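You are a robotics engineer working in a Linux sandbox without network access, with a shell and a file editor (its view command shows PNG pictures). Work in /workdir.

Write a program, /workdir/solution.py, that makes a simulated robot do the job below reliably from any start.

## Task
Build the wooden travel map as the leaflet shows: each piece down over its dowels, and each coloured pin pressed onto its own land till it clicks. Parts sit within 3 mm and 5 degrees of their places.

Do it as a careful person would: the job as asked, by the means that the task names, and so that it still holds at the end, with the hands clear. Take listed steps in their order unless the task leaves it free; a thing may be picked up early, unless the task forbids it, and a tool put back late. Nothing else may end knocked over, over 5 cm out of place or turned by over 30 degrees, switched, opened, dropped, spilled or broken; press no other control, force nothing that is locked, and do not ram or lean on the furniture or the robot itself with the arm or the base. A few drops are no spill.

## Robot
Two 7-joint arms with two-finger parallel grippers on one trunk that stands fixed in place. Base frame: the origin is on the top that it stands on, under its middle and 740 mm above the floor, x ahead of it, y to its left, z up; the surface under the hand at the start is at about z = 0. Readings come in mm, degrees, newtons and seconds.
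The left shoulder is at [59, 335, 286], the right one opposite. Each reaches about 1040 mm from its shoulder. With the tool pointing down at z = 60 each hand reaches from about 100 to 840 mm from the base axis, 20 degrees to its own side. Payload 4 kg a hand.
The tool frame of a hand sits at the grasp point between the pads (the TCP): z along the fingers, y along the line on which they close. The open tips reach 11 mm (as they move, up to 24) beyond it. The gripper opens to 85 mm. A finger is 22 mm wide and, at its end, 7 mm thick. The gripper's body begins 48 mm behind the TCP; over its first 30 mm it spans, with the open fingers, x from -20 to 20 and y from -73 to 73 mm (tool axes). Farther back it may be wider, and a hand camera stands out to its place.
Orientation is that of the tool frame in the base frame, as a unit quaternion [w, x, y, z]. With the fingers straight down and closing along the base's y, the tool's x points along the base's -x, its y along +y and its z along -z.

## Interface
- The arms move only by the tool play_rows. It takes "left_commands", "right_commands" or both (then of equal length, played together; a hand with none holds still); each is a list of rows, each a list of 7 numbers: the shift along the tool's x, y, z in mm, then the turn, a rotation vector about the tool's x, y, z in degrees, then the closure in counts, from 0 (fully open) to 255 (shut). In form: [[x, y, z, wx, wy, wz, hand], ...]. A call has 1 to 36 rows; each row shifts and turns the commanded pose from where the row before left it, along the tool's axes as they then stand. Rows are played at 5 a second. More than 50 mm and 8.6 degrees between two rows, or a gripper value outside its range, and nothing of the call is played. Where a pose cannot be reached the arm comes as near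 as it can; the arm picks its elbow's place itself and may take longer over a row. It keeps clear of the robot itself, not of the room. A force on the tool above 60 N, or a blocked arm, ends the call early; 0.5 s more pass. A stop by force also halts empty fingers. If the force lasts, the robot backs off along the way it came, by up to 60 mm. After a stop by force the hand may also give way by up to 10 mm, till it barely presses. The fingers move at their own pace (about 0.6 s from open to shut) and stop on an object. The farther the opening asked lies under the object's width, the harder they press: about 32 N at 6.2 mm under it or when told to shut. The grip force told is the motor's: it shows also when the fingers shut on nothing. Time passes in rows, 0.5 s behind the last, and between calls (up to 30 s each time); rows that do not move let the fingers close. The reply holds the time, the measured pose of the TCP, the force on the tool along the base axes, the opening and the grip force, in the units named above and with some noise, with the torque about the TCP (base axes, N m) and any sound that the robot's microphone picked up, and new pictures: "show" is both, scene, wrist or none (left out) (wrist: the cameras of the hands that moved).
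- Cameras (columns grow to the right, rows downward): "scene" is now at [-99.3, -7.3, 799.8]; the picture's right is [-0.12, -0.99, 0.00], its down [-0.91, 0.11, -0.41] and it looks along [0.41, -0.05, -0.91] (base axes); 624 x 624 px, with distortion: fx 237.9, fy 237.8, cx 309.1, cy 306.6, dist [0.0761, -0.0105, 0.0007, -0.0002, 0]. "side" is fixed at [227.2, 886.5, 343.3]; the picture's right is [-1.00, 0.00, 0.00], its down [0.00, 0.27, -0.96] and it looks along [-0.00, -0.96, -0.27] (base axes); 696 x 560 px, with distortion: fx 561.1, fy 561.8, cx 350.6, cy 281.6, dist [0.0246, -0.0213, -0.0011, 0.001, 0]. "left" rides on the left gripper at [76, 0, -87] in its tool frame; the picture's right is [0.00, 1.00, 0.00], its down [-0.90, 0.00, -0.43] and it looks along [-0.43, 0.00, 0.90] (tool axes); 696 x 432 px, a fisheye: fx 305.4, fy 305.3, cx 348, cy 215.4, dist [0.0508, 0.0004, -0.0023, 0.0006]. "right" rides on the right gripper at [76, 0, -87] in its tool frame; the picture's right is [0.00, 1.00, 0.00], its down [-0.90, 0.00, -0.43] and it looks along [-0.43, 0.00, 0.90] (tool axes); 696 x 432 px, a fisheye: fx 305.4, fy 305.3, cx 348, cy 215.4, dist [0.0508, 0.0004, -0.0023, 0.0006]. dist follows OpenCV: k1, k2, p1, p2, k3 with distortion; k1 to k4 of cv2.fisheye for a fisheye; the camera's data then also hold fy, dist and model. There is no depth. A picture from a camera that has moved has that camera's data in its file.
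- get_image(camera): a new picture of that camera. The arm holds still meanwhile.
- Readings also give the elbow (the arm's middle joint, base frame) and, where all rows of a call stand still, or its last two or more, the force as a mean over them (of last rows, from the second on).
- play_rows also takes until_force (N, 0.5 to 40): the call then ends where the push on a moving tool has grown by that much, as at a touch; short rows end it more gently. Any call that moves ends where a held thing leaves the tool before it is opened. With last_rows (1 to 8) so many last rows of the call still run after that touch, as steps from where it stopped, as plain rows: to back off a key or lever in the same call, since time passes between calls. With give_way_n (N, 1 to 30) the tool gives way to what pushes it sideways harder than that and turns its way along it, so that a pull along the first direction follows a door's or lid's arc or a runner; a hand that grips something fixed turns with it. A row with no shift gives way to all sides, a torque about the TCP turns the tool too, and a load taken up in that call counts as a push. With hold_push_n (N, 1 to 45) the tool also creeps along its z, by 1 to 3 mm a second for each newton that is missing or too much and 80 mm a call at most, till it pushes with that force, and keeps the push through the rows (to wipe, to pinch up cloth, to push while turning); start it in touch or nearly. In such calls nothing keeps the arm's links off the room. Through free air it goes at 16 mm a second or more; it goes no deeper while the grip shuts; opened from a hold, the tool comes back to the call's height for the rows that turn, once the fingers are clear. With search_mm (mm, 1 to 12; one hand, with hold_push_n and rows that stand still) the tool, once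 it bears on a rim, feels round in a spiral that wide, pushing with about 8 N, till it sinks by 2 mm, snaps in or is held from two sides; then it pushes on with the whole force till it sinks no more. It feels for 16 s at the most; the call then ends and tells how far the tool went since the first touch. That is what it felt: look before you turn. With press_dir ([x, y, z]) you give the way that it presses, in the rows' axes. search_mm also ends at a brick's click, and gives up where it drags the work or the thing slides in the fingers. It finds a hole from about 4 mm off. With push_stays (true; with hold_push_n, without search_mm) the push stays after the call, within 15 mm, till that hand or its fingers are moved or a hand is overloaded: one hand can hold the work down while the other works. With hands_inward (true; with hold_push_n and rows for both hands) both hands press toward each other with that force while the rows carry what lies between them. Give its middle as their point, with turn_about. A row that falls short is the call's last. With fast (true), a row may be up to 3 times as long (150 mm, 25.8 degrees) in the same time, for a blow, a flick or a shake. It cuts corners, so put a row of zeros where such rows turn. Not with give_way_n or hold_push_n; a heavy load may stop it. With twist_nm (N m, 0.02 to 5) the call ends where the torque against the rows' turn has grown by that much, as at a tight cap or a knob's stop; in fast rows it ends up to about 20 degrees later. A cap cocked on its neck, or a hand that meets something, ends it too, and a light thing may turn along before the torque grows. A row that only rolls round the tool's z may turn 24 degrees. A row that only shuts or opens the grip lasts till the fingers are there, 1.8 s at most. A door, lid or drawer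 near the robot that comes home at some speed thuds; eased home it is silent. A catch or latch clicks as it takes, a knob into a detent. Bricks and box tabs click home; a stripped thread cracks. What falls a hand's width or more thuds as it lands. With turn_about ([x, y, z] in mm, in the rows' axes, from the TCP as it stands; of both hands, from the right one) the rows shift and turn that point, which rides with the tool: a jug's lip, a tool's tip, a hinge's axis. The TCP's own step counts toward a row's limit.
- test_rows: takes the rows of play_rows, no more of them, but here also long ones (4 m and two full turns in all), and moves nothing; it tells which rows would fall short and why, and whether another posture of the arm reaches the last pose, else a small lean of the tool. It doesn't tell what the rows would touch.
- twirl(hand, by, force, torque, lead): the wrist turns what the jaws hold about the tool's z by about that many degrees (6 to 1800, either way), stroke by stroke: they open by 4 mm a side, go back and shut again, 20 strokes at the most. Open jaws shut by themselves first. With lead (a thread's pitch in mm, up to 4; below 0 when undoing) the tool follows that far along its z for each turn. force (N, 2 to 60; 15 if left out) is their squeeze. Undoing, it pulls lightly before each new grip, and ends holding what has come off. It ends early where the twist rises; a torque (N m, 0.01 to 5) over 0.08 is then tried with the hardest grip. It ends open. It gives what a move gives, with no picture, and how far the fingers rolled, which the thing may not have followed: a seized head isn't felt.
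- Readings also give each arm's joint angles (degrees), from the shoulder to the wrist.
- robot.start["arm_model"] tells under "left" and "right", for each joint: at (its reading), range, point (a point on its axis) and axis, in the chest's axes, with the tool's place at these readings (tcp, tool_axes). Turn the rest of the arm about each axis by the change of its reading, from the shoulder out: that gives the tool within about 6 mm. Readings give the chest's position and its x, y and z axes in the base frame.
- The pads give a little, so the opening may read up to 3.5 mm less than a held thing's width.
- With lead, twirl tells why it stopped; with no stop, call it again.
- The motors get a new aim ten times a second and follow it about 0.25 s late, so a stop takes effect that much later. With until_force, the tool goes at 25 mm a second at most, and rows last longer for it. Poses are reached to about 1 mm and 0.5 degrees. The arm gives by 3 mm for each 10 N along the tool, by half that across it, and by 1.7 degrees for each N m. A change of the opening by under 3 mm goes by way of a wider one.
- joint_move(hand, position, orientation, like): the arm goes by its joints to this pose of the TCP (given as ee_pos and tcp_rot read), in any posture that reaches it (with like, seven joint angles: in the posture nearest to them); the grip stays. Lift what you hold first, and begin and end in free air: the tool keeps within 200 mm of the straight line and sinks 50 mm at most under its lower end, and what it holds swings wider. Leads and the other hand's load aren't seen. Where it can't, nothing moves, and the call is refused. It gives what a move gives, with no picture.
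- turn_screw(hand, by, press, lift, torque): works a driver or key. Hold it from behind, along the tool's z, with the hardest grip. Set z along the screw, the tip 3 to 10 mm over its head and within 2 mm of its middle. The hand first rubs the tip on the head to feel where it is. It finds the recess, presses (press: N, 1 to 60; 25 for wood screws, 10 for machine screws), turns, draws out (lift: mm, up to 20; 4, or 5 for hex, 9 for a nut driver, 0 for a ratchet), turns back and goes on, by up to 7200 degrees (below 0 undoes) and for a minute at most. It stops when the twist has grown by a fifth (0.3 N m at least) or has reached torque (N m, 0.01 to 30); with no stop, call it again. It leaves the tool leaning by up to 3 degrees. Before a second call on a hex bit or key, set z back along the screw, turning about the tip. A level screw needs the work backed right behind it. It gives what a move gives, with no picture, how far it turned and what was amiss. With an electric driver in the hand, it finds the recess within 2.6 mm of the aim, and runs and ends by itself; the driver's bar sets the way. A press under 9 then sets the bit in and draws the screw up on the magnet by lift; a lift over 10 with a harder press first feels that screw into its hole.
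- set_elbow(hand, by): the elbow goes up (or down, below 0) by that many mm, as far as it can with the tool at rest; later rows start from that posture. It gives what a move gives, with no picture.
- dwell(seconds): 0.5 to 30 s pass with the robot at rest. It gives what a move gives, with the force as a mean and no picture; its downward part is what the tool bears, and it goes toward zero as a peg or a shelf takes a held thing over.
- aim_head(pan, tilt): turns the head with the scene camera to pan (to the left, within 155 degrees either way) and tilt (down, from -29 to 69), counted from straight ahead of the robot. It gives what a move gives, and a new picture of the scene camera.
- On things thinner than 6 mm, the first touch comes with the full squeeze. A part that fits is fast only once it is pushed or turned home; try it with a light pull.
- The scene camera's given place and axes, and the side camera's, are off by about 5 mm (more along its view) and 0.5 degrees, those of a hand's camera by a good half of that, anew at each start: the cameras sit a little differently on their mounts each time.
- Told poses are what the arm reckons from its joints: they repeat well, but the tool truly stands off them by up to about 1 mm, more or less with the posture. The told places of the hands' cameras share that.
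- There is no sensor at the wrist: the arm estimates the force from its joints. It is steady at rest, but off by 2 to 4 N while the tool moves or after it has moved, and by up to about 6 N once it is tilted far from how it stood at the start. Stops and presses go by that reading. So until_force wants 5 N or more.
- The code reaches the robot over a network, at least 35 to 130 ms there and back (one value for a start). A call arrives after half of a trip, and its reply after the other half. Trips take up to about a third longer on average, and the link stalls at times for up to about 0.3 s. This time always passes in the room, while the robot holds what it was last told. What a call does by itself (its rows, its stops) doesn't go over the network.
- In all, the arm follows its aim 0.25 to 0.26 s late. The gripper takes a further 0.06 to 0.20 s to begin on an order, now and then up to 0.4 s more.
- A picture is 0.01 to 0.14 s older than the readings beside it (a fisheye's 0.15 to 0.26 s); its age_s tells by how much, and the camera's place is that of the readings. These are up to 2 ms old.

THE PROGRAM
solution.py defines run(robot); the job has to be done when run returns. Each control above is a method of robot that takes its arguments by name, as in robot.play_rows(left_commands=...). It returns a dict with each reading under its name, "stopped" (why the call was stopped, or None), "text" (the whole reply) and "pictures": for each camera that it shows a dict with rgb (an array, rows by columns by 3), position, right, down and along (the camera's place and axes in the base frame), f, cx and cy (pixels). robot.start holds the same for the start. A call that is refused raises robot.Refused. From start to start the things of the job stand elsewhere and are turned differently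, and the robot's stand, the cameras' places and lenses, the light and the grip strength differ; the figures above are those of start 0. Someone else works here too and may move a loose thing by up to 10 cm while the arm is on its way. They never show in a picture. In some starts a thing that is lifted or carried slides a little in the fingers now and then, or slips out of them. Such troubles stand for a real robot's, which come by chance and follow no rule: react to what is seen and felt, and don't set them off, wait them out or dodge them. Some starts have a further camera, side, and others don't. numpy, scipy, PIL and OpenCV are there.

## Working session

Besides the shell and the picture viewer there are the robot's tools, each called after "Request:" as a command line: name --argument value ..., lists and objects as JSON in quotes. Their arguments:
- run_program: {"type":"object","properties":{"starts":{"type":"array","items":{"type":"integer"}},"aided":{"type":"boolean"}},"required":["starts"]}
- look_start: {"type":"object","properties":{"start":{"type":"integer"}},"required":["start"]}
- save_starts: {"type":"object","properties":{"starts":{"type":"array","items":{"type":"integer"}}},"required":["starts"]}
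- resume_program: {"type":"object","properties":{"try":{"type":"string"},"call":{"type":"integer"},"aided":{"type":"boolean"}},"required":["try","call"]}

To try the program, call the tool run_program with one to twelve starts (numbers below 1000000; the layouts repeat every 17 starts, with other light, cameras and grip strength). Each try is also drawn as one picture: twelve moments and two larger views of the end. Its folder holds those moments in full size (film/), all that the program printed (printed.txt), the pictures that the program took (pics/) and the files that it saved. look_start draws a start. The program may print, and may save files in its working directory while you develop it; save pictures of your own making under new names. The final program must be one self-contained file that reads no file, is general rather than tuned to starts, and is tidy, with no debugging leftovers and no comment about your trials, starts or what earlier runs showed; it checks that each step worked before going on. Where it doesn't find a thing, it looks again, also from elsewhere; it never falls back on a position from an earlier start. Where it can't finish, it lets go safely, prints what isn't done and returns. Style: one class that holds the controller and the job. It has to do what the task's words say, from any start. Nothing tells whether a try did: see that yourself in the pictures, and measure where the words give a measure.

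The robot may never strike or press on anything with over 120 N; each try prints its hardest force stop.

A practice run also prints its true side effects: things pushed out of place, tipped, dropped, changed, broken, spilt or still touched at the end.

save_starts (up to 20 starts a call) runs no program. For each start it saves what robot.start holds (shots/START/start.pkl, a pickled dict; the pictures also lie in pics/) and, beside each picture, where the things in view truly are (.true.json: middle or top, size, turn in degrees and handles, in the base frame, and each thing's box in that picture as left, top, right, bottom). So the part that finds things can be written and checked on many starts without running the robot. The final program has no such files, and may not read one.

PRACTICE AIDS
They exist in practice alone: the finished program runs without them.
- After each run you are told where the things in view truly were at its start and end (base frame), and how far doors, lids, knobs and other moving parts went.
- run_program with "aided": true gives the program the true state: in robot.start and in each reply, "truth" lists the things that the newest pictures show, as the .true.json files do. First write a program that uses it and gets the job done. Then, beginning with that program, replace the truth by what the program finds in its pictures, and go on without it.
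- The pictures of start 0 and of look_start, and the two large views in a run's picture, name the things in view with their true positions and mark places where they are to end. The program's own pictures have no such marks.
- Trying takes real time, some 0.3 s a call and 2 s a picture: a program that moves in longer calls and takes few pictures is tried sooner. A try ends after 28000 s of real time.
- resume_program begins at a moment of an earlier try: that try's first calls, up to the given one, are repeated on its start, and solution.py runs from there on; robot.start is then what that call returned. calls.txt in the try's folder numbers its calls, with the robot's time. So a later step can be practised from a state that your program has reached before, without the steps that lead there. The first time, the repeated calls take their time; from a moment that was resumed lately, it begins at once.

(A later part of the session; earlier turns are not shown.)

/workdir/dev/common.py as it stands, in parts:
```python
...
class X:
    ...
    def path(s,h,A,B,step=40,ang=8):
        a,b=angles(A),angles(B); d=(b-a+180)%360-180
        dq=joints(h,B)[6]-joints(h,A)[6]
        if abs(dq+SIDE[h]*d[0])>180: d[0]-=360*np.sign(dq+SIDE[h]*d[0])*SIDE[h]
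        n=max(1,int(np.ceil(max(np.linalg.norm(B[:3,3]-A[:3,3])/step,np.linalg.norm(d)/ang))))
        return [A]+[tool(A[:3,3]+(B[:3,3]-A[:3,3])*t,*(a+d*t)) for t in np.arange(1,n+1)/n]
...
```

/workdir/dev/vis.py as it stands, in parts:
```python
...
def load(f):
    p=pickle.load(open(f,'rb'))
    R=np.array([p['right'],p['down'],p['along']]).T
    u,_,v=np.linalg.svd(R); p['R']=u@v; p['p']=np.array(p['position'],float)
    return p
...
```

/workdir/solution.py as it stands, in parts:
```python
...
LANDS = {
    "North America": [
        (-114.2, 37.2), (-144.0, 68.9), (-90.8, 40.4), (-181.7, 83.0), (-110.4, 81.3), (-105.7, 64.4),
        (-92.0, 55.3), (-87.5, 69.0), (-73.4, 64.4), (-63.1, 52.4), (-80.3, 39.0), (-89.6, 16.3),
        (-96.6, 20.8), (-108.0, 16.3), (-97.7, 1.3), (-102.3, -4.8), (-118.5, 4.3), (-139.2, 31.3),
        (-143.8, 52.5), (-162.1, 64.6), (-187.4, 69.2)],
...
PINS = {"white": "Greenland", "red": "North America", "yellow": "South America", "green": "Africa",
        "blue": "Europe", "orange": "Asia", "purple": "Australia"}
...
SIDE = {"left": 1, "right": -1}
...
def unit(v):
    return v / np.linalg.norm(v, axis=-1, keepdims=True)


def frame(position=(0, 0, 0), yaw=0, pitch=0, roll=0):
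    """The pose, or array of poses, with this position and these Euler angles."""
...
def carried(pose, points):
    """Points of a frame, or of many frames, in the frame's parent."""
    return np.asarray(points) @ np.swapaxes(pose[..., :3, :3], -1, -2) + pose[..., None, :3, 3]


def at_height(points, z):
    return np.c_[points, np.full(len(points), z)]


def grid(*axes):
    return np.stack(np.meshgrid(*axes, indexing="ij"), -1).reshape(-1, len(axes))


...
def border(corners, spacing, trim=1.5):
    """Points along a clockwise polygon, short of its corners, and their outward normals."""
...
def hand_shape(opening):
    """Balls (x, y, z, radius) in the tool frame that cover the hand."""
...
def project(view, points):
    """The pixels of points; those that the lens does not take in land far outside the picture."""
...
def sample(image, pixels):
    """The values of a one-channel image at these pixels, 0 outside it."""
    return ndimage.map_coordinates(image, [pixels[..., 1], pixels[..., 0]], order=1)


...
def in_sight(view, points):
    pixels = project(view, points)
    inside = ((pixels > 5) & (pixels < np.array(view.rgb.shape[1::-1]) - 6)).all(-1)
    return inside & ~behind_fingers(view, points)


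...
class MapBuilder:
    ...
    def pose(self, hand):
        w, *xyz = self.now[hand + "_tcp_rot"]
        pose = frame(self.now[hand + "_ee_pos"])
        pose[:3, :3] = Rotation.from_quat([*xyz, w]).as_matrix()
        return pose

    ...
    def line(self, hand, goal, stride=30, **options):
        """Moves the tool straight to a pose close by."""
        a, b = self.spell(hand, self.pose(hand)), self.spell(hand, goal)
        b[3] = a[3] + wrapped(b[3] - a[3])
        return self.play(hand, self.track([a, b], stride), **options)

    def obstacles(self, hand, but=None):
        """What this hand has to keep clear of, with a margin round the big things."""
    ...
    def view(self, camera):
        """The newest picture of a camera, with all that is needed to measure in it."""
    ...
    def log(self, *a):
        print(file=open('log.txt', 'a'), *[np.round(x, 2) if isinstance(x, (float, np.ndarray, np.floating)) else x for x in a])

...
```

```bash
cd /workdir; ls runs; for d in runs/*_start2[3678]; do echo $d; cat $d/said.txt | cut -c1-150; echo; grep -v ^board $d/log.txt; done
```

```text
002_start0
003_start0
004_start0
005_start0
006_start12
007_start23
007_start26
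007_start27
007_start28
runs/007_start23
('survey', 'left', 200, 40, array([234.,  49., 196.,  15.,  10.,  -0.]), [0.9, 29.5, -68.6, 112.4, 20.5, 59.0, 87.0])
('survey', 'left', 130, 170, array([130., 102., 188.,  90., -20.,   0.]), [43.1, 21.2, -44.8, 116.3, 16.2, 69.8, -7.0])
('survey', 'left', 250, 320, array([283., 261., 188., 120., -20.,   0.]), [7.0, 15.0, -27.4, 120.1, 16.4, 66.1, 15.8])
('survey', 'left', 520, 330, array([503., 360., 198., 120.,  10.,  -0.]), [-28.9, 24.8, -25.8, 100.3, 2.0, 52.9, 64.3])
('survey', 'left', 500, 540, array([483., 570., 197., 120.,  10.,  -0.]), [-50.5, 32.3, -23.0, 87.4, 2.2, 62.5, 89.9])
('survey', 'left', 220, 520, array([172., 568., 188., 135.,  20.,   0.]), [-97.3, 13.3, -16.7, 121.0, -14.2, 59.2, 134.4])
('survey', 'right', 200, 40, array([234., -50., 197., -15.,  10.,  -0.]), [10.0, 21.8, -51.4, 112.5, 8.3, 56.7, 100.3])
('survey', 'right', 130, 170, array([ 130., -101.,  188.,  -90.,  -20.,    0.]), [49.4, 19.0, -36.2, 116.6, 13.6, 68.6, -3.3])
('survey', 'right', 250, 320, array([ 284., -262.,  188., -120.,  -20.,    0.]), [15.3, 13.7, -17.4, 120.6, 14.5, 65.1, 18.6])
('survey', 'right', 520, 330, array([ 503., -359.,  196., -120.,   10.,   -0.]), [-20.1, 23.4, -13.5, 100.5, -4.8, 53.1, 70.8])
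('survey', 'right', 500, 540, array([ 481., -570.,  197., -120.,   10.,   -0.]), [-42.8, 30.7, -10.4, 87.8, -5.2, 62.7, 96.0])
('survey', 'right', 220, 520, array([ 172., -568.,  187., -135.,   20.,   -0.]), [-84.7, 12.4, -1.5, 121.7, -17.7, 59.9, 139.3])

furniture 0.32 1.11 [392.  56.] [571. 120.]
calibrated left [-1.89  0.66  0.12 -0.07 -0.3   0.07] [390.17  59.35  14.98] 2.47
calibrated right [ 1.32  0.69 -6.87 -0.04 -0.02 -0.09] [389.78  59.81  15.84] 1.72
runs/007_start26
('survey', 'left', 200, 40, array([234.,  49., 198.,  15.,  10.,   0.]), [6.1, 24.1, -57.7, 112.2, 12.1, 57.5, 96.6])
('survey', 'left', 130, 170, array([129., 102., 187.,  90., -20.,  -0.]), [47.5, 20.1, -39.2, 116.4, 14.7, 69.1, -5.2])
('survey', 'left', 250, 320, array([284., 261., 188., 120., -20.,   0.]), [12.3, 14.4, -21.0, 120.2, 15.2, 65.4, 18.0])
('survey', 'left', 520, 330, array([502., 361., 197., 120.,  10.,   0.]), [-23.2, 23.7, -17.1, 100.6, -3.3, 53.0, 69.4])
('survey', 'left', 500, 540, array([482., 569., 196., 120.,  10.,   0.]), [-45.0, 31.1, -14.0, 87.6, -3.3, 62.7, 94.3])
('survey', 'left', 220, 520, array([172., 568., 187., 135.,  20.,  -0.]), [-88.3, 12.4, -5.4, 122.0, -17.4, 59.2, 138.7])
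('survey', 'right', 200, 40, array([233., -49., 197., -15.,  10.,  -0.]), [1.1, 28.9, -67.9, 112.6, 19.7, 58.8, 87.5])
('survey', 'right', 130, 170, array([ 130., -102.,  188.,  -90.,  -20.,    0.]), [43.5, 21.0, -44.6, 116.5, 16.4, 69.4, -6.9])
('survey', 'right', 250, 320, array([ 284., -262.,  187., -120.,  -20.,   -0.]), [7.5, 15.2, -27.0, 120.1, 16.6, 66.2, 15.5])
('survey', 'right', 520, 330, array([ 503., -360.,  198., -120.,   10.,   -0.]), [-28.6, 24.7, -25.3, 100.2, 1.3, 53.0, 65.0])
('survey', 'right', 500, 540, array([ 482., -570.,  197., -120.,   10.,   -0.]), [-50.1, 32.2, -22.2, 87.4, 1.6, 62.6, 90.3])
('survey', 'right', 220, 520, array([ 172., -568.,  188., -135.,   20.,    0.]), [-96.8, 13.0, -15.7, 121.6, -14.9, 58.7, 135.6])

furniture 0.32 1.13 [ 408. -128.] [ 592. -105.]
calibrated left [-1.66  0.6  -4.95  0.05 -0.14  0.24] [ 417.33 -123.24   15.02] 3.19
calibrated right [ 0.12  1.69 -1.69 -0.17 -0.18  0.1 ] [ 416.54 -123.14   15.25] 1.53
runs/007_start27
('survey', 'left', 200, 40, array([234.,  49., 196.,  15.,  10.,  -0.]), [8.9, 22.1, -52.9, 112.8, 9.2, 56.2, 99.5])
('survey', 'left', 130, 170, array([130., 101., 187.,  90., -20.,  -0.]), [49.3, 19.5, -36.8, 116.4, 14.0, 68.9, -3.9])
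('survey', 'left', 250, 320, array([284., 262., 188., 120., -20.,   0.]), [14.6, 14.0, -18.1, 120.5, 14.6, 65.3, 18.6])
('survey', 'left', 520, 330, array([503., 360., 196., 120.,  10.,   0.]), [-21.1, 23.4, -14.2, 100.7, -5.0, 52.8, 71.0])
('survey', 'left', 500, 540, array([482., 570., 198., 120.,  10.,  -0.]), [-43.2, 30.6, -11.1, 87.9, -4.9, 62.5, 95.9])
('survey', 'left', 220, 520, array([172., 568., 188., 135.,  20.,   0.]), [-84.7, 12.3, -1.8, 121.5, -17.4, 60.1, 138.7])
('survey', 'right', 200, 40, array([233., -48., 196., -15.,  10.,  -0.]), [10.7, 21.9, -51.8, 112.6, 9.5, 56.7, 98.7])
('survey', 'right', 130, 170, array([ 130., -101.,  189.,  -90.,  -20.,   -0.]), [48.8, 19.0, -36.4, 116.5, 13.2, 68.6, -2.9])
('survey', 'right', 250, 320, array([ 284., -261.,  188., -120.,  -20.,   -0.]), [15.1, 14.1, -17.6, 120.3, 14.5, 65.4, 18.7])
('survey', 'right', 520, 330, array([ 503., -359.,  197., -120.,   10.,    0.]), [-20.3, 23.3, -13.7, 100.5, -4.7, 53.0, 71.0])
('survey', 'right', 500, 540, array([ 482., -570.,  196., -120.,   10.,    0.]), [-43.1, 30.8, -10.7, 87.9, -5.4, 62.6, 96.4])
('survey', 'right', 220, 520, array([ 171., -566.,  189., -135.,   20.,   -0.]), [-84.6, 11.9, -1.1, 122.0, -17.9, 60.0, 139.0])

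furniture 0.31 1.18 [432.   4.] [610.  39.]
calibrated left [-2.13 -1.61 -2.16  0.03 -0.09 -0.04] [425.56   0.38  14.96] 0.87
calibrated right [-1.17 -0.95  0.45 -0.13  0.06  0.38] [425.78   0.64  15.32] 1.34
runs/007_start28
('survey', 'left', 200, 40, array([234.,  49., 197.,  15.,  10.,   0.]), [-0.5, 32.9, -73.6, 112.2, 24.9, 61.1, 81.6])
('survey', 'left', 130, 170, array([129., 102., 188.,  90., -20.,  -0.]), [41.4, 22.0, -47.7, 116.4, 17.4, 70.0, -8.7])
('survey', 'left', 250, 320, array([284., 263., 188., 120., -20.,   0.]), [3.9, 15.4, -30.9, 120.2, 17.4, 66.2, 14.8])
('survey', 'left', 520, 330, array([503., 359., 197., 120.,  10.,  -0.]), [-31.7, 25.6, -30.2, 100.3, 4.7, 52.8, 62.0])
('survey', 'left', 500, 540, array([482., 570., 197., 120.,  10.,   0.]), [-52.8, 33.1, -27.1, 87.2, 5.2, 62.9, 87.0])
('survey', 'left', 220, 520, array([172., 568., 186., 135.,  20.,  -0.]), [-105.2, 14.2, -25.7, 121.4, -12.3, 57.8, 132.4])
('survey', 'right', 200, 40, array([232., -48., 196., -15.,  10.,   0.]), [4.5, 25.6, -61.5, 112.8, 15.1, 57.2, 92.6])
('survey', 'right', 130, 170, array([ 130., -101.,  188.,  -90.,  -20.,    0.]), [45.7, 20.3, -41.3, 116.3, 15.1, 69.4, -5.4])
('survey', 'right', 250, 320, array([ 283., -262.,  188., -120.,  -20.,   -0.]), [10.6, 14.4, -23.2, 120.3, 15.7, 65.8, 16.9])
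('survey', 'right', 520, 330, array([ 503., -361.,  197., -120.,   10.,    0.]), [-24.3, 23.9, -19.1, 100.6, -1.8, 52.7, 67.9])
('survey', 'right', 500, 540, array([ 482., -570.,  196., -120.,   10.,   -0.]), [-46.4, 31.3, -16.2, 87.6, -2.0, 62.5, 93.3])
('survey', 'right', 220, 520, array([ 172., -569.,  188., -135.,   20.,    0.]), [-90.4, 12.5, -8.1, 121.5, -16.5, 59.5, 137.4])

furniture 0.34 1.22 [464. 136.] [631.  60.]
calibrated left [ 2.93  0.57  1.62 -0.37 -0.08 -0.61] [451.6  131.    14.74] 1.33
calibrated right [ 0.94 -3.62 -0.32  0.05  0.21  0.06] [451.06 132.05  15.26] 1.88
```

```bash
cd /workdir; ls runs/007_start27/pics | head -8; cat > dev/util.py <<'E'
import sys, pickle, glob, time, json, os
sys.path.insert(0,'/workdir')
import numpy as np, cv2
np.set_printoptions(precision=2,suppress=True,linewidth=200)
def sheet(tiles,n,name='m'):
    tiles=list(tiles)
    while len(tiles)%n: tiles.append(tiles[0]*0)
    cv2.imwrite(f'/workdir/tmp/{name}.png',np.vstack([np.hstack(tiles[i:i+n]) for i in range(0,len(tiles),n)])[...,::-1])
def survey(d):
    S=pickle.load(open(d+'/survey.pkl','rb'))
    for v in S['views']: v.rgb=v.rgb.astype(np.float32)
    return S
E
python3 - <<'E'
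import sys; sys.path.insert(0,'/workdir/dev')
from util import *
S=survey('/workdir/runs/007_start27')
sheet([v.rgb.astype(np.uint8) for v in S['views'][6:12]+S['views'][18:24]],3)
E
```

```text
000_left.json
000_left.png
000_right.json
000_right.png
000_scene.json
000_scene.png
000_side.json
000_side.png
```

View /workdir/tmp/m.png

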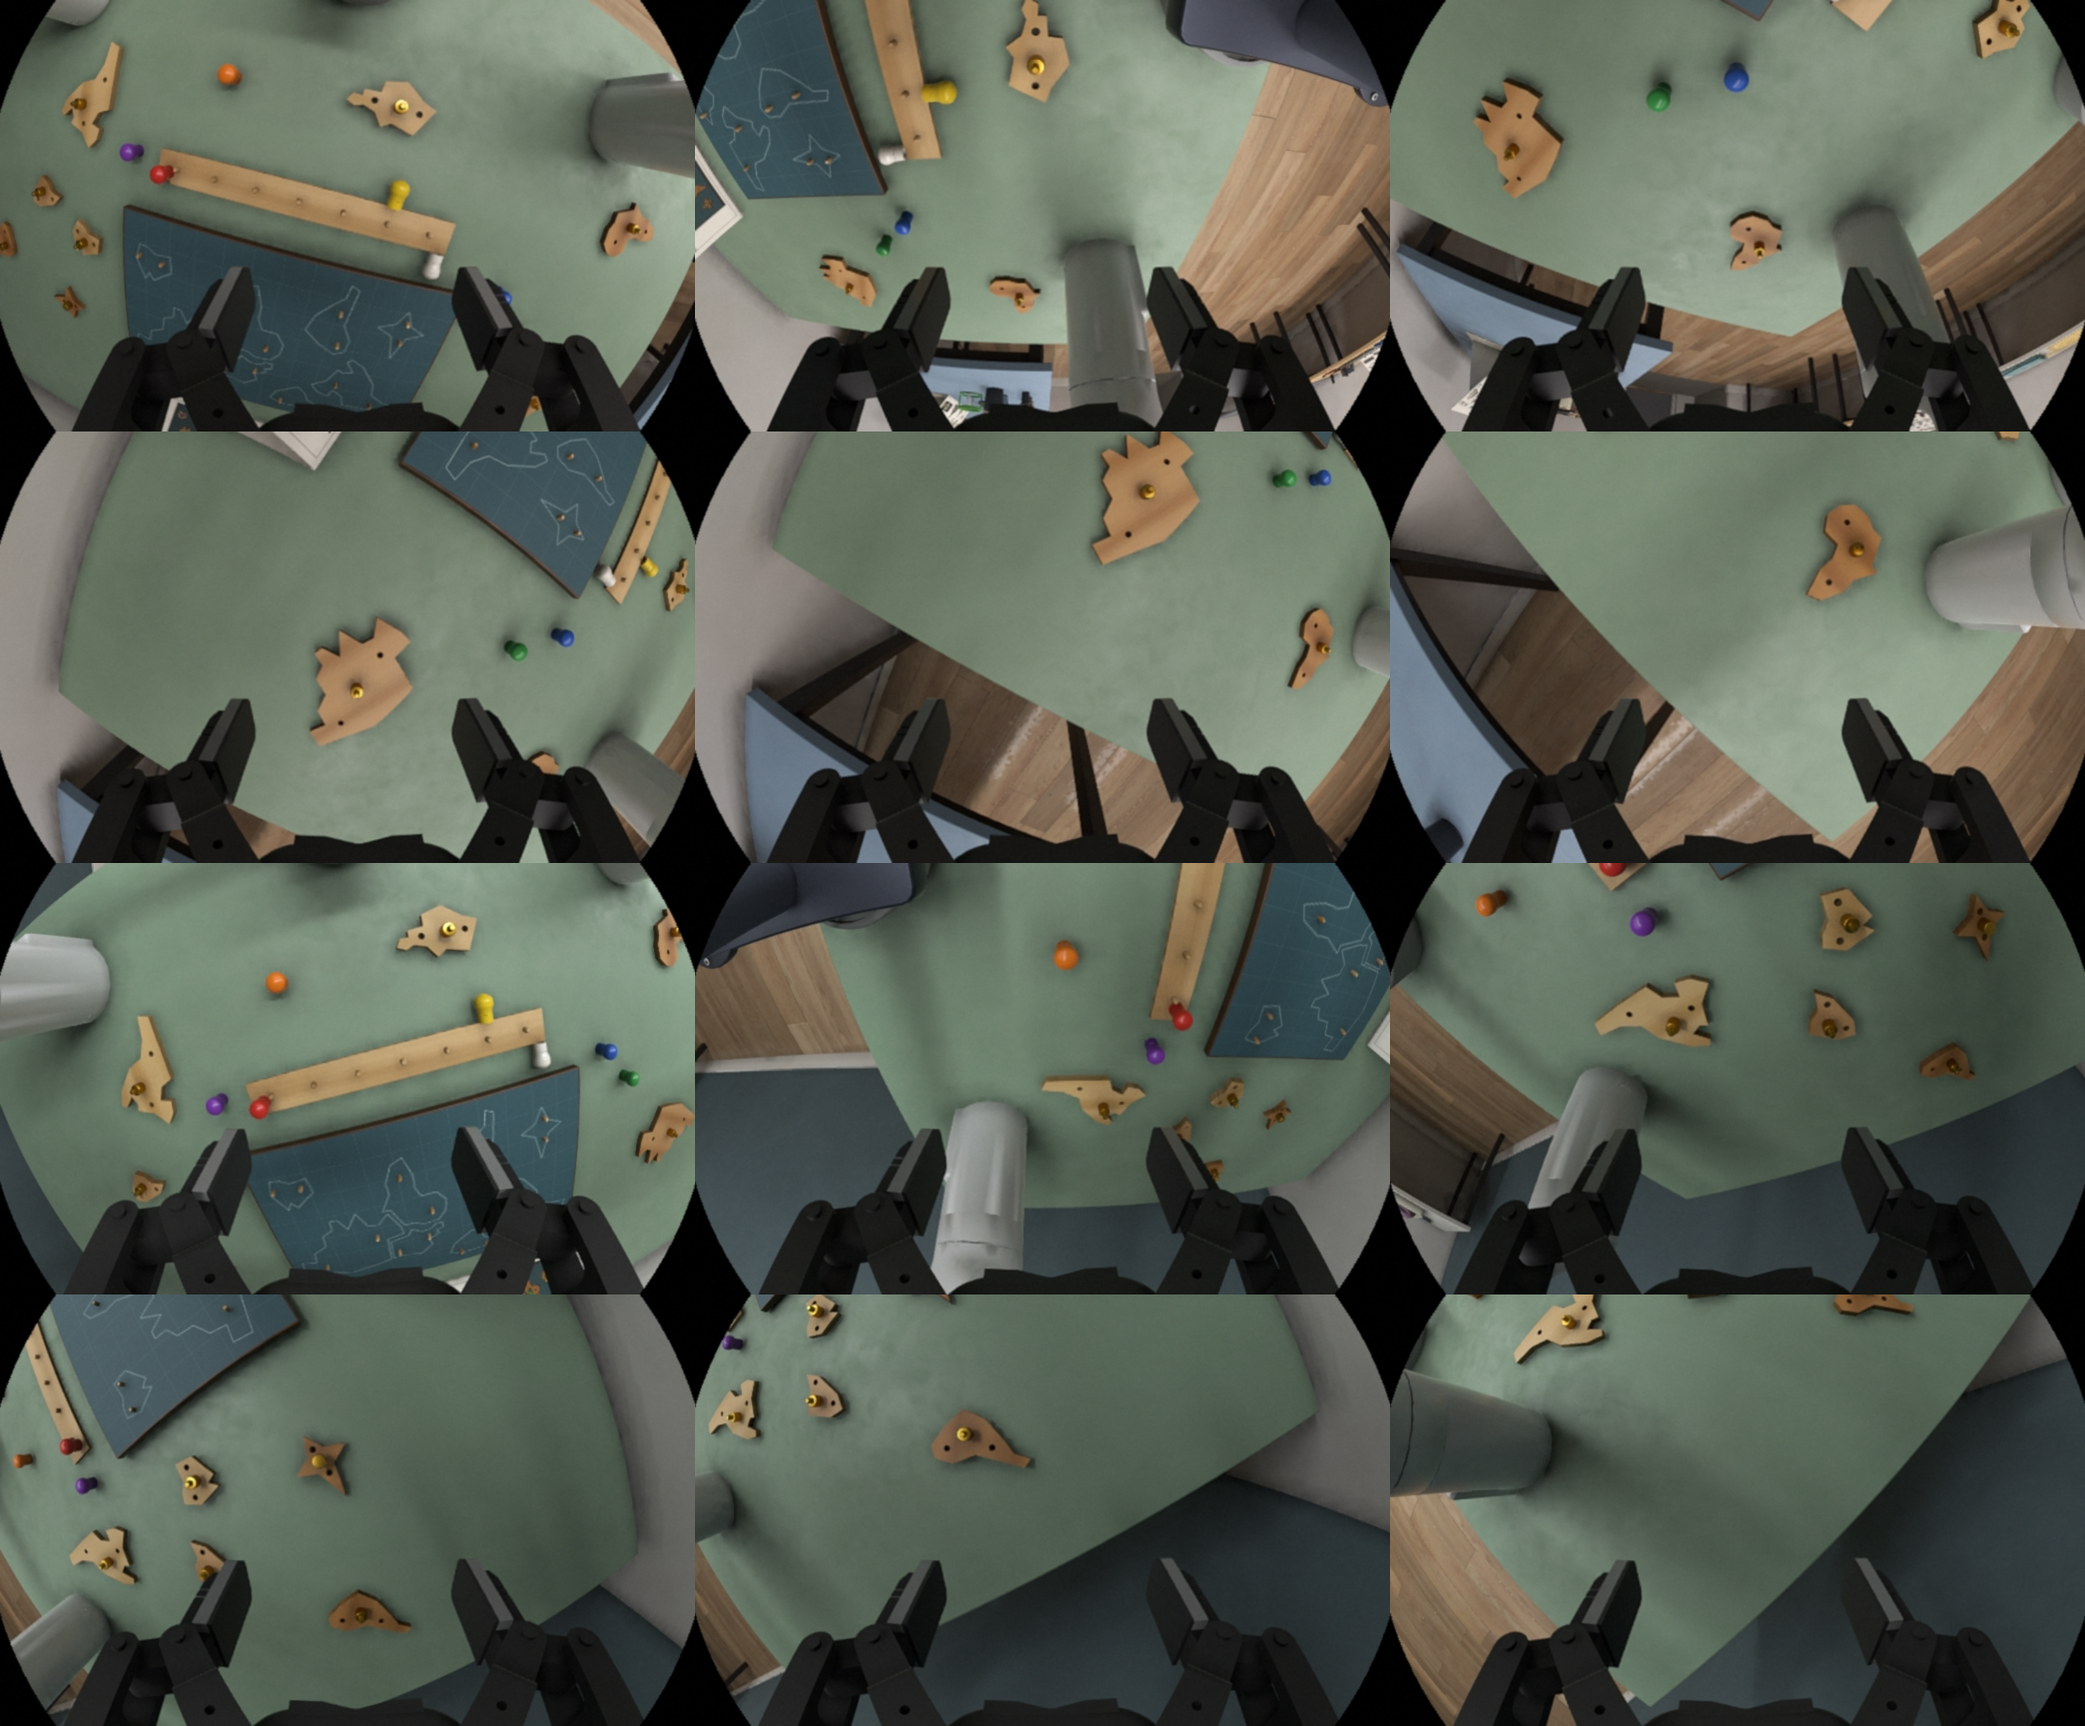

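```bash
cd /workdir; cat >> dev/util.py <<'E'
def truth(s):
    out={}
    for f in glob.glob(f'/workdir/shots/{s%17}/pics/*.true.json'):
        d=json.load(open(f)); d=d if isinstance(d,list) else d.get('things',d)
        for t in d: out[t['name']]=t
    return out
def truth_poses(s):
    import solution as S
    T=truth(s); out={}
    for n,l in S.LANDS.items():
        t=T[n.lower()+(' piece' if n!='compass rose' else '')]; V=np.array(l[3:]); c=(V.max(0)+V.min(0))/2
        out[n]=S.frame((*t['centre'][:2],0),t['yaw'])@S.frame((*(np.array(l[0])-c),0))
    for n in S.PINS:
        t=T[n+' map pin']; out[n]=S.frame((*t['centre'][:2],t['centre'][2]-14)); 
        if t.get('tilt',0)>20: out[n]=S.frame(t['centre'],0,90)@S.frame((0,0,-14))
    return out
E
head -c 600 shots/10/pics/000_scene.true.json; python3 - <<'E'
import sys; sys.path.insert(0,'/workdir/dev')
from util import *
from solution import *
W=np.full((1000,1400,3),255,np.uint8)
col=dict(white=(150,150,150),red=(255,0,0),yellow=(220,200,0),green=(0,160,0),blue=(0,0,255),orange=(255,128,0),purple=(160,0,200),wood=(140,90,50),knob=(0,0,0),table=(100,220,180),board=(0,200,255))
ST={k:[] for k in col}
for d in sorted(glob.glob('/workdir/runs/00[67]_*')):
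    s=int(d.split('start')[1]); S=survey(d); T=truth_poses(s)
    for h in SIDE:
        vs=[v for v in S['views'] if v.hand==h]
        def get(v,P):
            P=np.atleast_2d(P); ok=in_sight(v,P)&(unit(v.pose[:3,3]-P)[:,2]>.55); uv=project(v,P[ok])
            return np.stack([sample(v.rgb[...,i],uv) for i in range(3)],1)
        B=carried(S['board'][h],at_height(grid(np.arange(-190,191,10),np.arange(-110,111,10)),0))
        ref=np.median(np.log(np.vstack([get(v,B) for v in vs[:6]])+5),0)
        G=at_height(grid(np.arange(100,560,20),np.arange(-560,561,20)),0)
        tb=np.median(np.log(np.vstack([get(v,G) for v in vs[6:]])+5),0)
        print(s,h,np.exp(ref),np.exp(tb),(tb-ref)-(tb-ref)[1])
        for v in vs:
            def add(k,P):
                c=get(v,P)
                if len(c)>len(P)*.7: ST[k].append(np.median(np.log(c+5),0)-tb)
            for n in PINS:
                if T[n][2,2]>.9: add(n,carried(T[n],at_height(grid(*[np.arange(-4,5,2)]*2),21)))
            for n,l in LANDS.items():
                p,nn=border(np.array(l[3:])-l[0],4,4); add('wood',carried(T[n],at_height(p-3*nn,9))); add('knob',carried(T[n],at_height(grid(*[np.arange(-2,3,1)]*2),16)))
                add('table',carried(T[n],at_height(p+14*nn,0)))
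            for b in (B[:100],B[-100:]): add('board',b)
for k,a in ST.items():
    a=np.array(a); u,w=a[:,0]-a[:,1],a[:,2]-a[:,1]
    for x,y in zip(u,w): cv2.circle(W,(int(500+x*400),int(400-y*300)),2,col[k],-1)
    print(k,len(a),'u',np.percentile(u,[3,50,97]),'v',np.percentile(w,[3,50,97]),'light',np.percentile(a.mean(1),[3,50,97]))
cv2.imwrite('/workdir/tmp/m.png',cv2.resize(W[...,::-1],None,fx=.8,fy=.8,interpolation=cv2.INTER_AREA))
E
```

```text
{"time_s": 0.0, "things": [{"name": "map board", "centre": [425.0, 0.0, 12.0], "size": [400.0, 240.0, 23.0], "yaw": -90.0, "tilt": 0, "foot_top_z": [0.0, 23.0], "box": [247, 266, 367, 324]}, {"name": "north america piece", "centre": [189.0, -283.0, 15.0], "size": [124.0, 87.0, 29.0], "yaw": 2.0, "tilt": 0, "foot_top_z": [0.0, 29.0], "box": [383, 338, 411, 378]}, {"name": "south america piece", "centre": [456.0, -496.0, 15.0], "size": [53.0, 98.0, 29.0], "yaw": 50.0, "tilt": 0, "foot_top_z": [0.0, 29.0], "box": [435, 278, 456, 298]}, {"name": "greenland piece", "centre": [325.0, -357.0, 15.0], 12 left [59.93 79.17 86.23] [104.76 118.15 101.19] [ 0.16  0.   -0.24]
12 right [65.87 85.68 89.99] [110.71 121.61 103.72] [ 0.17  0.   -0.21]
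23 left [ 86.57 111.07 118.07] [155.48 169.26 142.62] [ 0.16  0.   -0.23]
23 right [ 75.05  99.5  107.6 ] [119.83 135.02 118.01] [ 0.16  0.   -0.21]
26 left [ 78.01 101.48 112.76] [144.66 160.86 145.43] [ 0.16  0.   -0.21]
26 right [ 76.85 101.68 113.94] [123.   137.49 126.76] [ 0.17  0.   -0.2 ]
27 left [66.01 84.87 90.04] [121.85 133.74 112.33] [ 0.16  0.   -0.23]
27 right [59.64 80.93 86.63] [ 97.99 111.91  98.74] [ 0.17  0.   -0.19]
28 left [70.   87.13 87.58] [119.77 128.8  102.32] [ 0.15  0.   -0.24]
28 right [56.83 73.   74.27] [ 95.36 103.6   84.09] [ 0.17  0.   -0.23]
white 33 u [0.11 0.13 0.14] v [0.07 0.1  0.13] light [0.26 0.47 0.6 ]
red 36 u [0.87 1.21 1.31] v [-0.    0.04  0.11] light [-0.6  -0.4  -0.19]
yellow 27 u [0.21 0.26 0.28] v [-1.29 -1.09 -0.86] light [-0.26  0.    0.11]
green 34 u [-0.72 -0.62 -0.46] v [-0.52 -0.44 -0.35] light [-0.49 -0.38 -0.2 ]
blue 44 u [-0.47 -0.34 -0.23] v [0.69 0.76 0.83] light [-0.55 -0.31 -0.15]
orange 41 u [0.66 0.71 0.75] v [-0.94 -0.72 -0.53] light [-0.35 -0.19 -0.03]
purple 29 u [0.66 0.74 0.78] v [0.95 1.03 1.08] light [-0.44 -0.24 -0.06]
wood 188 u [0.25 0.33 0.46] v [-0.36 -0.2  -0.08] light [-0.44  0.08  0.39]
knob 211 u [0.25 0.43 0.57] v [-1.57 -1.07 -0.53] light [-1.05 -0.67  0.17]
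table 190 u [-0.03 -0.01  0.05] v [-0.07 -0.01  0.05] light [-0.31 -0.02  0.26]
board 78 u [-0.23 -0.17 -0.08] v [0.18 0.22 0.25] light [-0.6  -0.36 -0.08]
```

View /workdir/tmp/m.png

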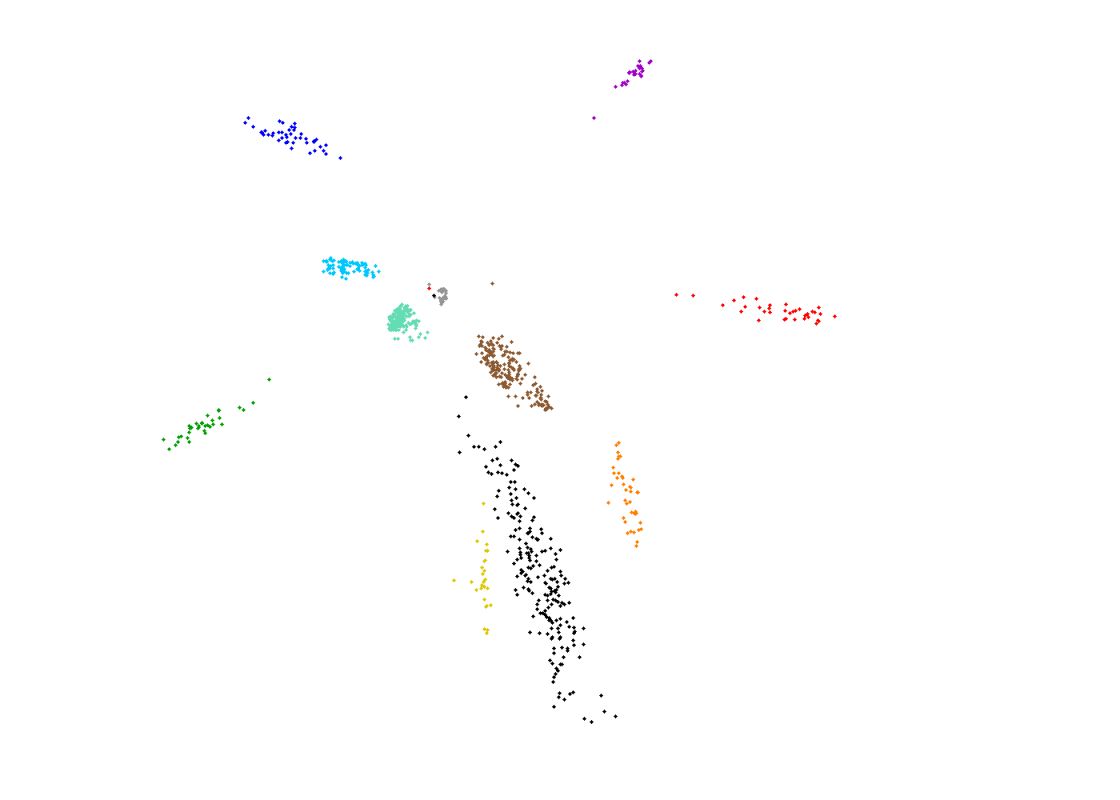

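```bash
cd /workdir; python3 - <<'E'
import sys; sys.path.insert(0,'/workdir/dev')
from util import *
from solution import *
tiles=[]
def draw(v,im,balls,k):
    for b in balls:
        uv=project(v,b[None,:3])[0]; r=b[3]*v.focal[0]/np.linalg.norm(b[:3]-v.pose[:3,3])
        cv2.circle(im,tuple((uv*k+(k-1)/2).round().astype(int)),int(r*k),(255,0,0),1)
for s,cam in ((4,'side'),(14,'side'),(8,'scene')):
    d=pickle.load(open(f'/workdir/shots/{s}/start.pkl','rb')); m=MapBuilder(SimpleNamespace(start=d)); v=m.view(cam); k=2 if cam=='side' else 4
    im=cv2.resize(np.uint8(255*(d['pictures'][cam]['rgb']/255)**.6),None,fx=k,fy=k,interpolation=cv2.INTER_CUBIC)
    T=m.pose('left'); B=hand_shape(85); B[:,:3]=carried(T,B[:,:3]); draw(v,im,B,k)
    c=project(v,carried(T,[(20,0,-70)]))[0]*k; tiles.append(cv2.getRectSubPix(im,(600,600),tuple(map(float,c))))
S=survey('/workdir/runs/007_start27'); m.leaflet=S['leaflet']; m.board=S['board']
for i in (7,19,8):
    v=S['views'][i]; im=cv2.resize(np.uint8(255*(v.rgb/255)**.6),None,fx=2,fy=2)
    for pose,half,r in m.obstacles('left')[:5]:
        ps=grid(*[np.linspace(-h,h,2 if h<70 else 12) if h else [0] for h in half]); draw(v,im,np.c_[carried(pose,ps),np.full(len(ps),r)],2)
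    tiles.append(cv2.getRectSubPix(im,(600,600),[(1090.,300.),(300.,300.),(1000.,500.)][len(tiles)-3]))
sheet(tiles,3)
E
```

```text
(no output)
```

View /workdir/tmp/m.png

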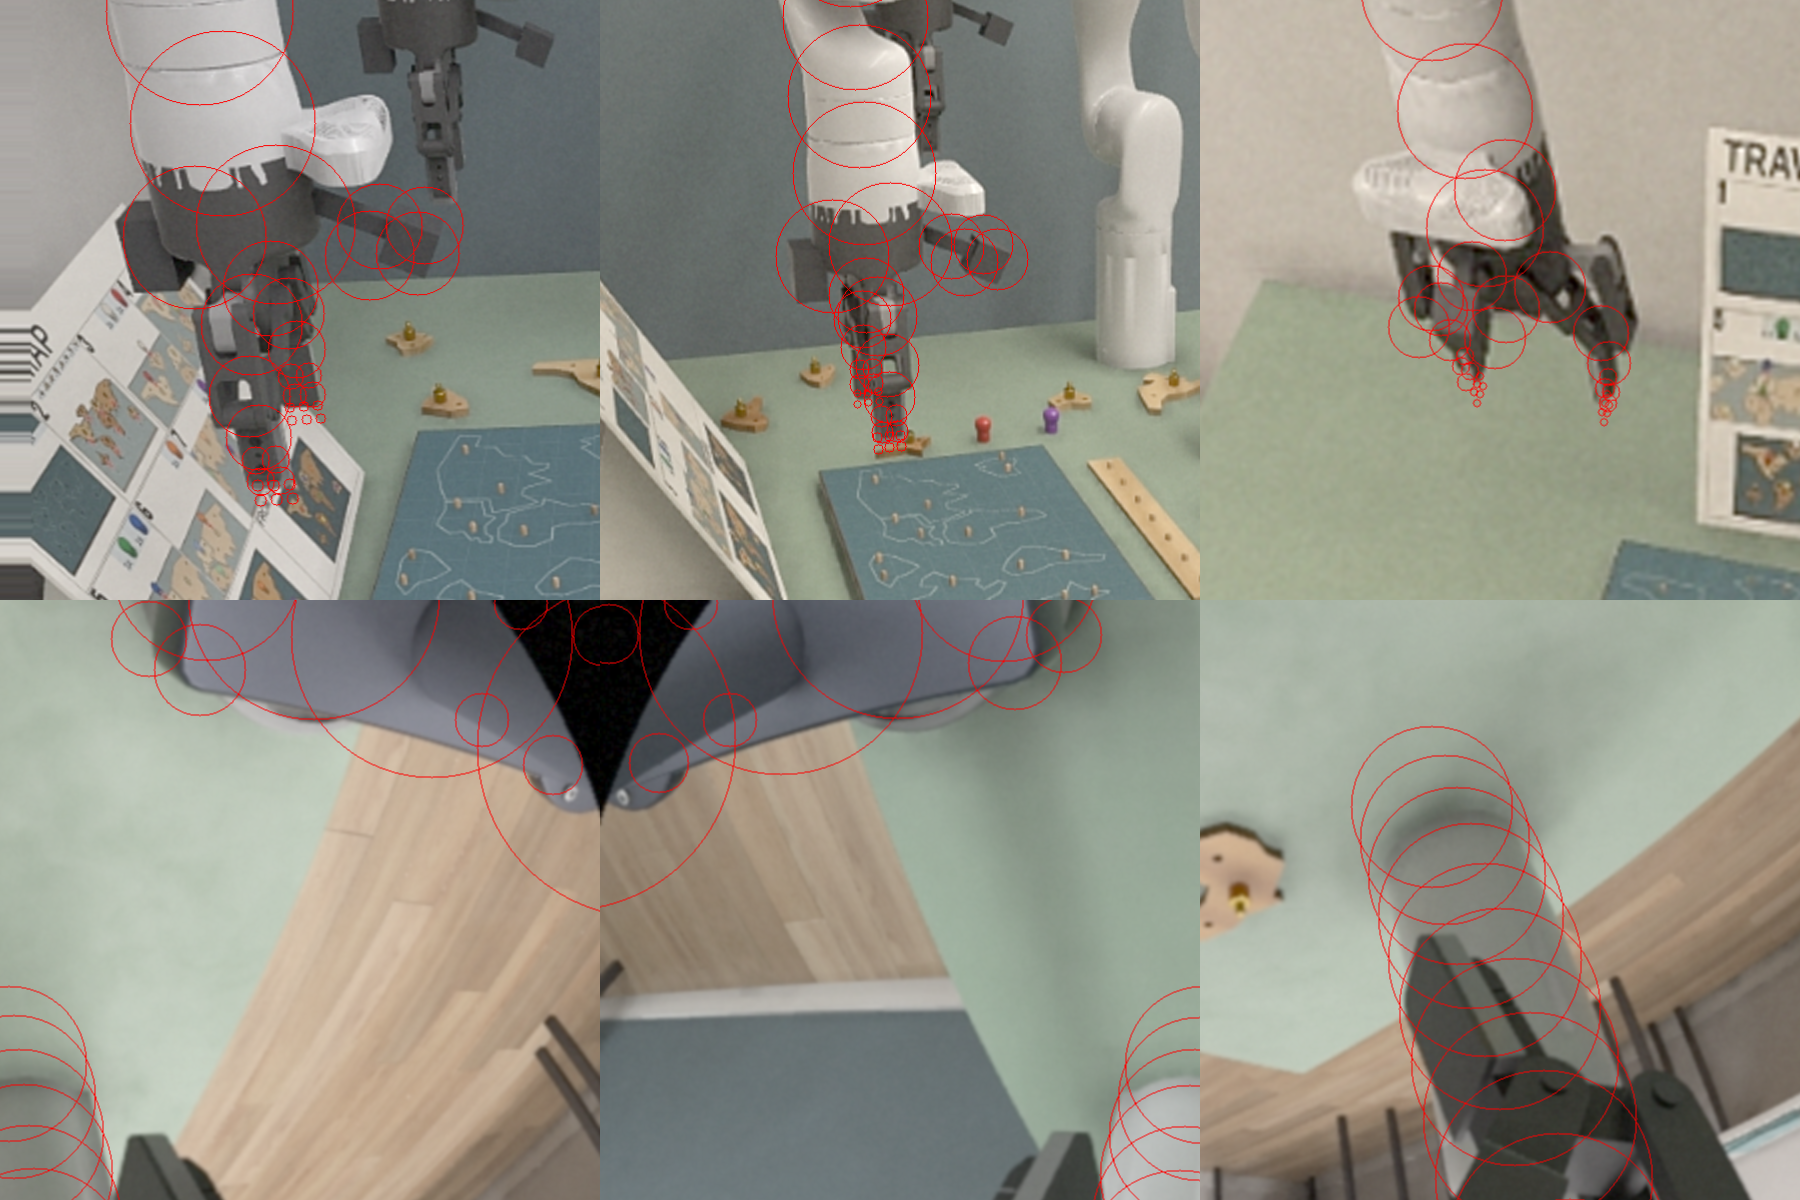

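```bash
cd /workdir; python3 - <<'E'
import sys; sys.path.insert(0,'/workdir/dev')
from util import *
from solution import *
tiles=[]
def plane(v,P,shape):
    uv=project(v,P).astype(np.float32).reshape(*shape,2); return cv2.remap(np.uint8(255*(np.clip(v.rgb,0,255)/255)**.5),uv[...,0],uv[...,1],cv2.INTER_CUBIC)
xs=np.arange(-120,120,.5); zs=np.arange(220,-20,-.5)
def marks(im):
    for k in range(0,480,40): cv2.line(im,(k,0),(k,480),(255,0,0) if k==240 else (255,255,0),1) if k%80==0 else 0; cv2.line(im,(0,k),(480,k),(255,0,0) if k==440 else (255,255,0),1) if k%80==40 else 0
    return im
for s in (0,3,7,9,11,13):
    d=pickle.load(open(f'/workdir/shots/{s}/start.pkl','rb')); m=MapBuilder(SimpleNamespace(start=d)); v=m.view('side'); print(v.pose[:3,3])
    g=grid(zs,xs); tiles.append(marks(plane(v,np.c_[g[:,1],np.zeros(len(g)),g[:,0]],(480,480))))
S=survey('/workdir/runs/006_start12')
for i in (23,22):
    v=S['views'][i]; print(v.pose[:3,3]); g=grid(xs[::-1],xs[::-1]); im=plane(v,at_height(g,100),(480,480))
    for k in range(0,480,80): cv2.line(im,(k,0),(k,480),(255,255,0)); cv2.line(im,(0,k),(480,k),(255,255,0))
    tiles.append(im)
sheet(tiles,4)
E
```

```text
[227.2 886.5 343.3]
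[115.6 901.7 354. ]
[  2.5 999.8 476.8]
[548.4 780.7 536.5]
[ 140.2 1056.3  424.2]
[ 250.8 1100.8  552.3]
[241.16 -40.32 316.64]
[ 172.66 -170.91  316.94]
```

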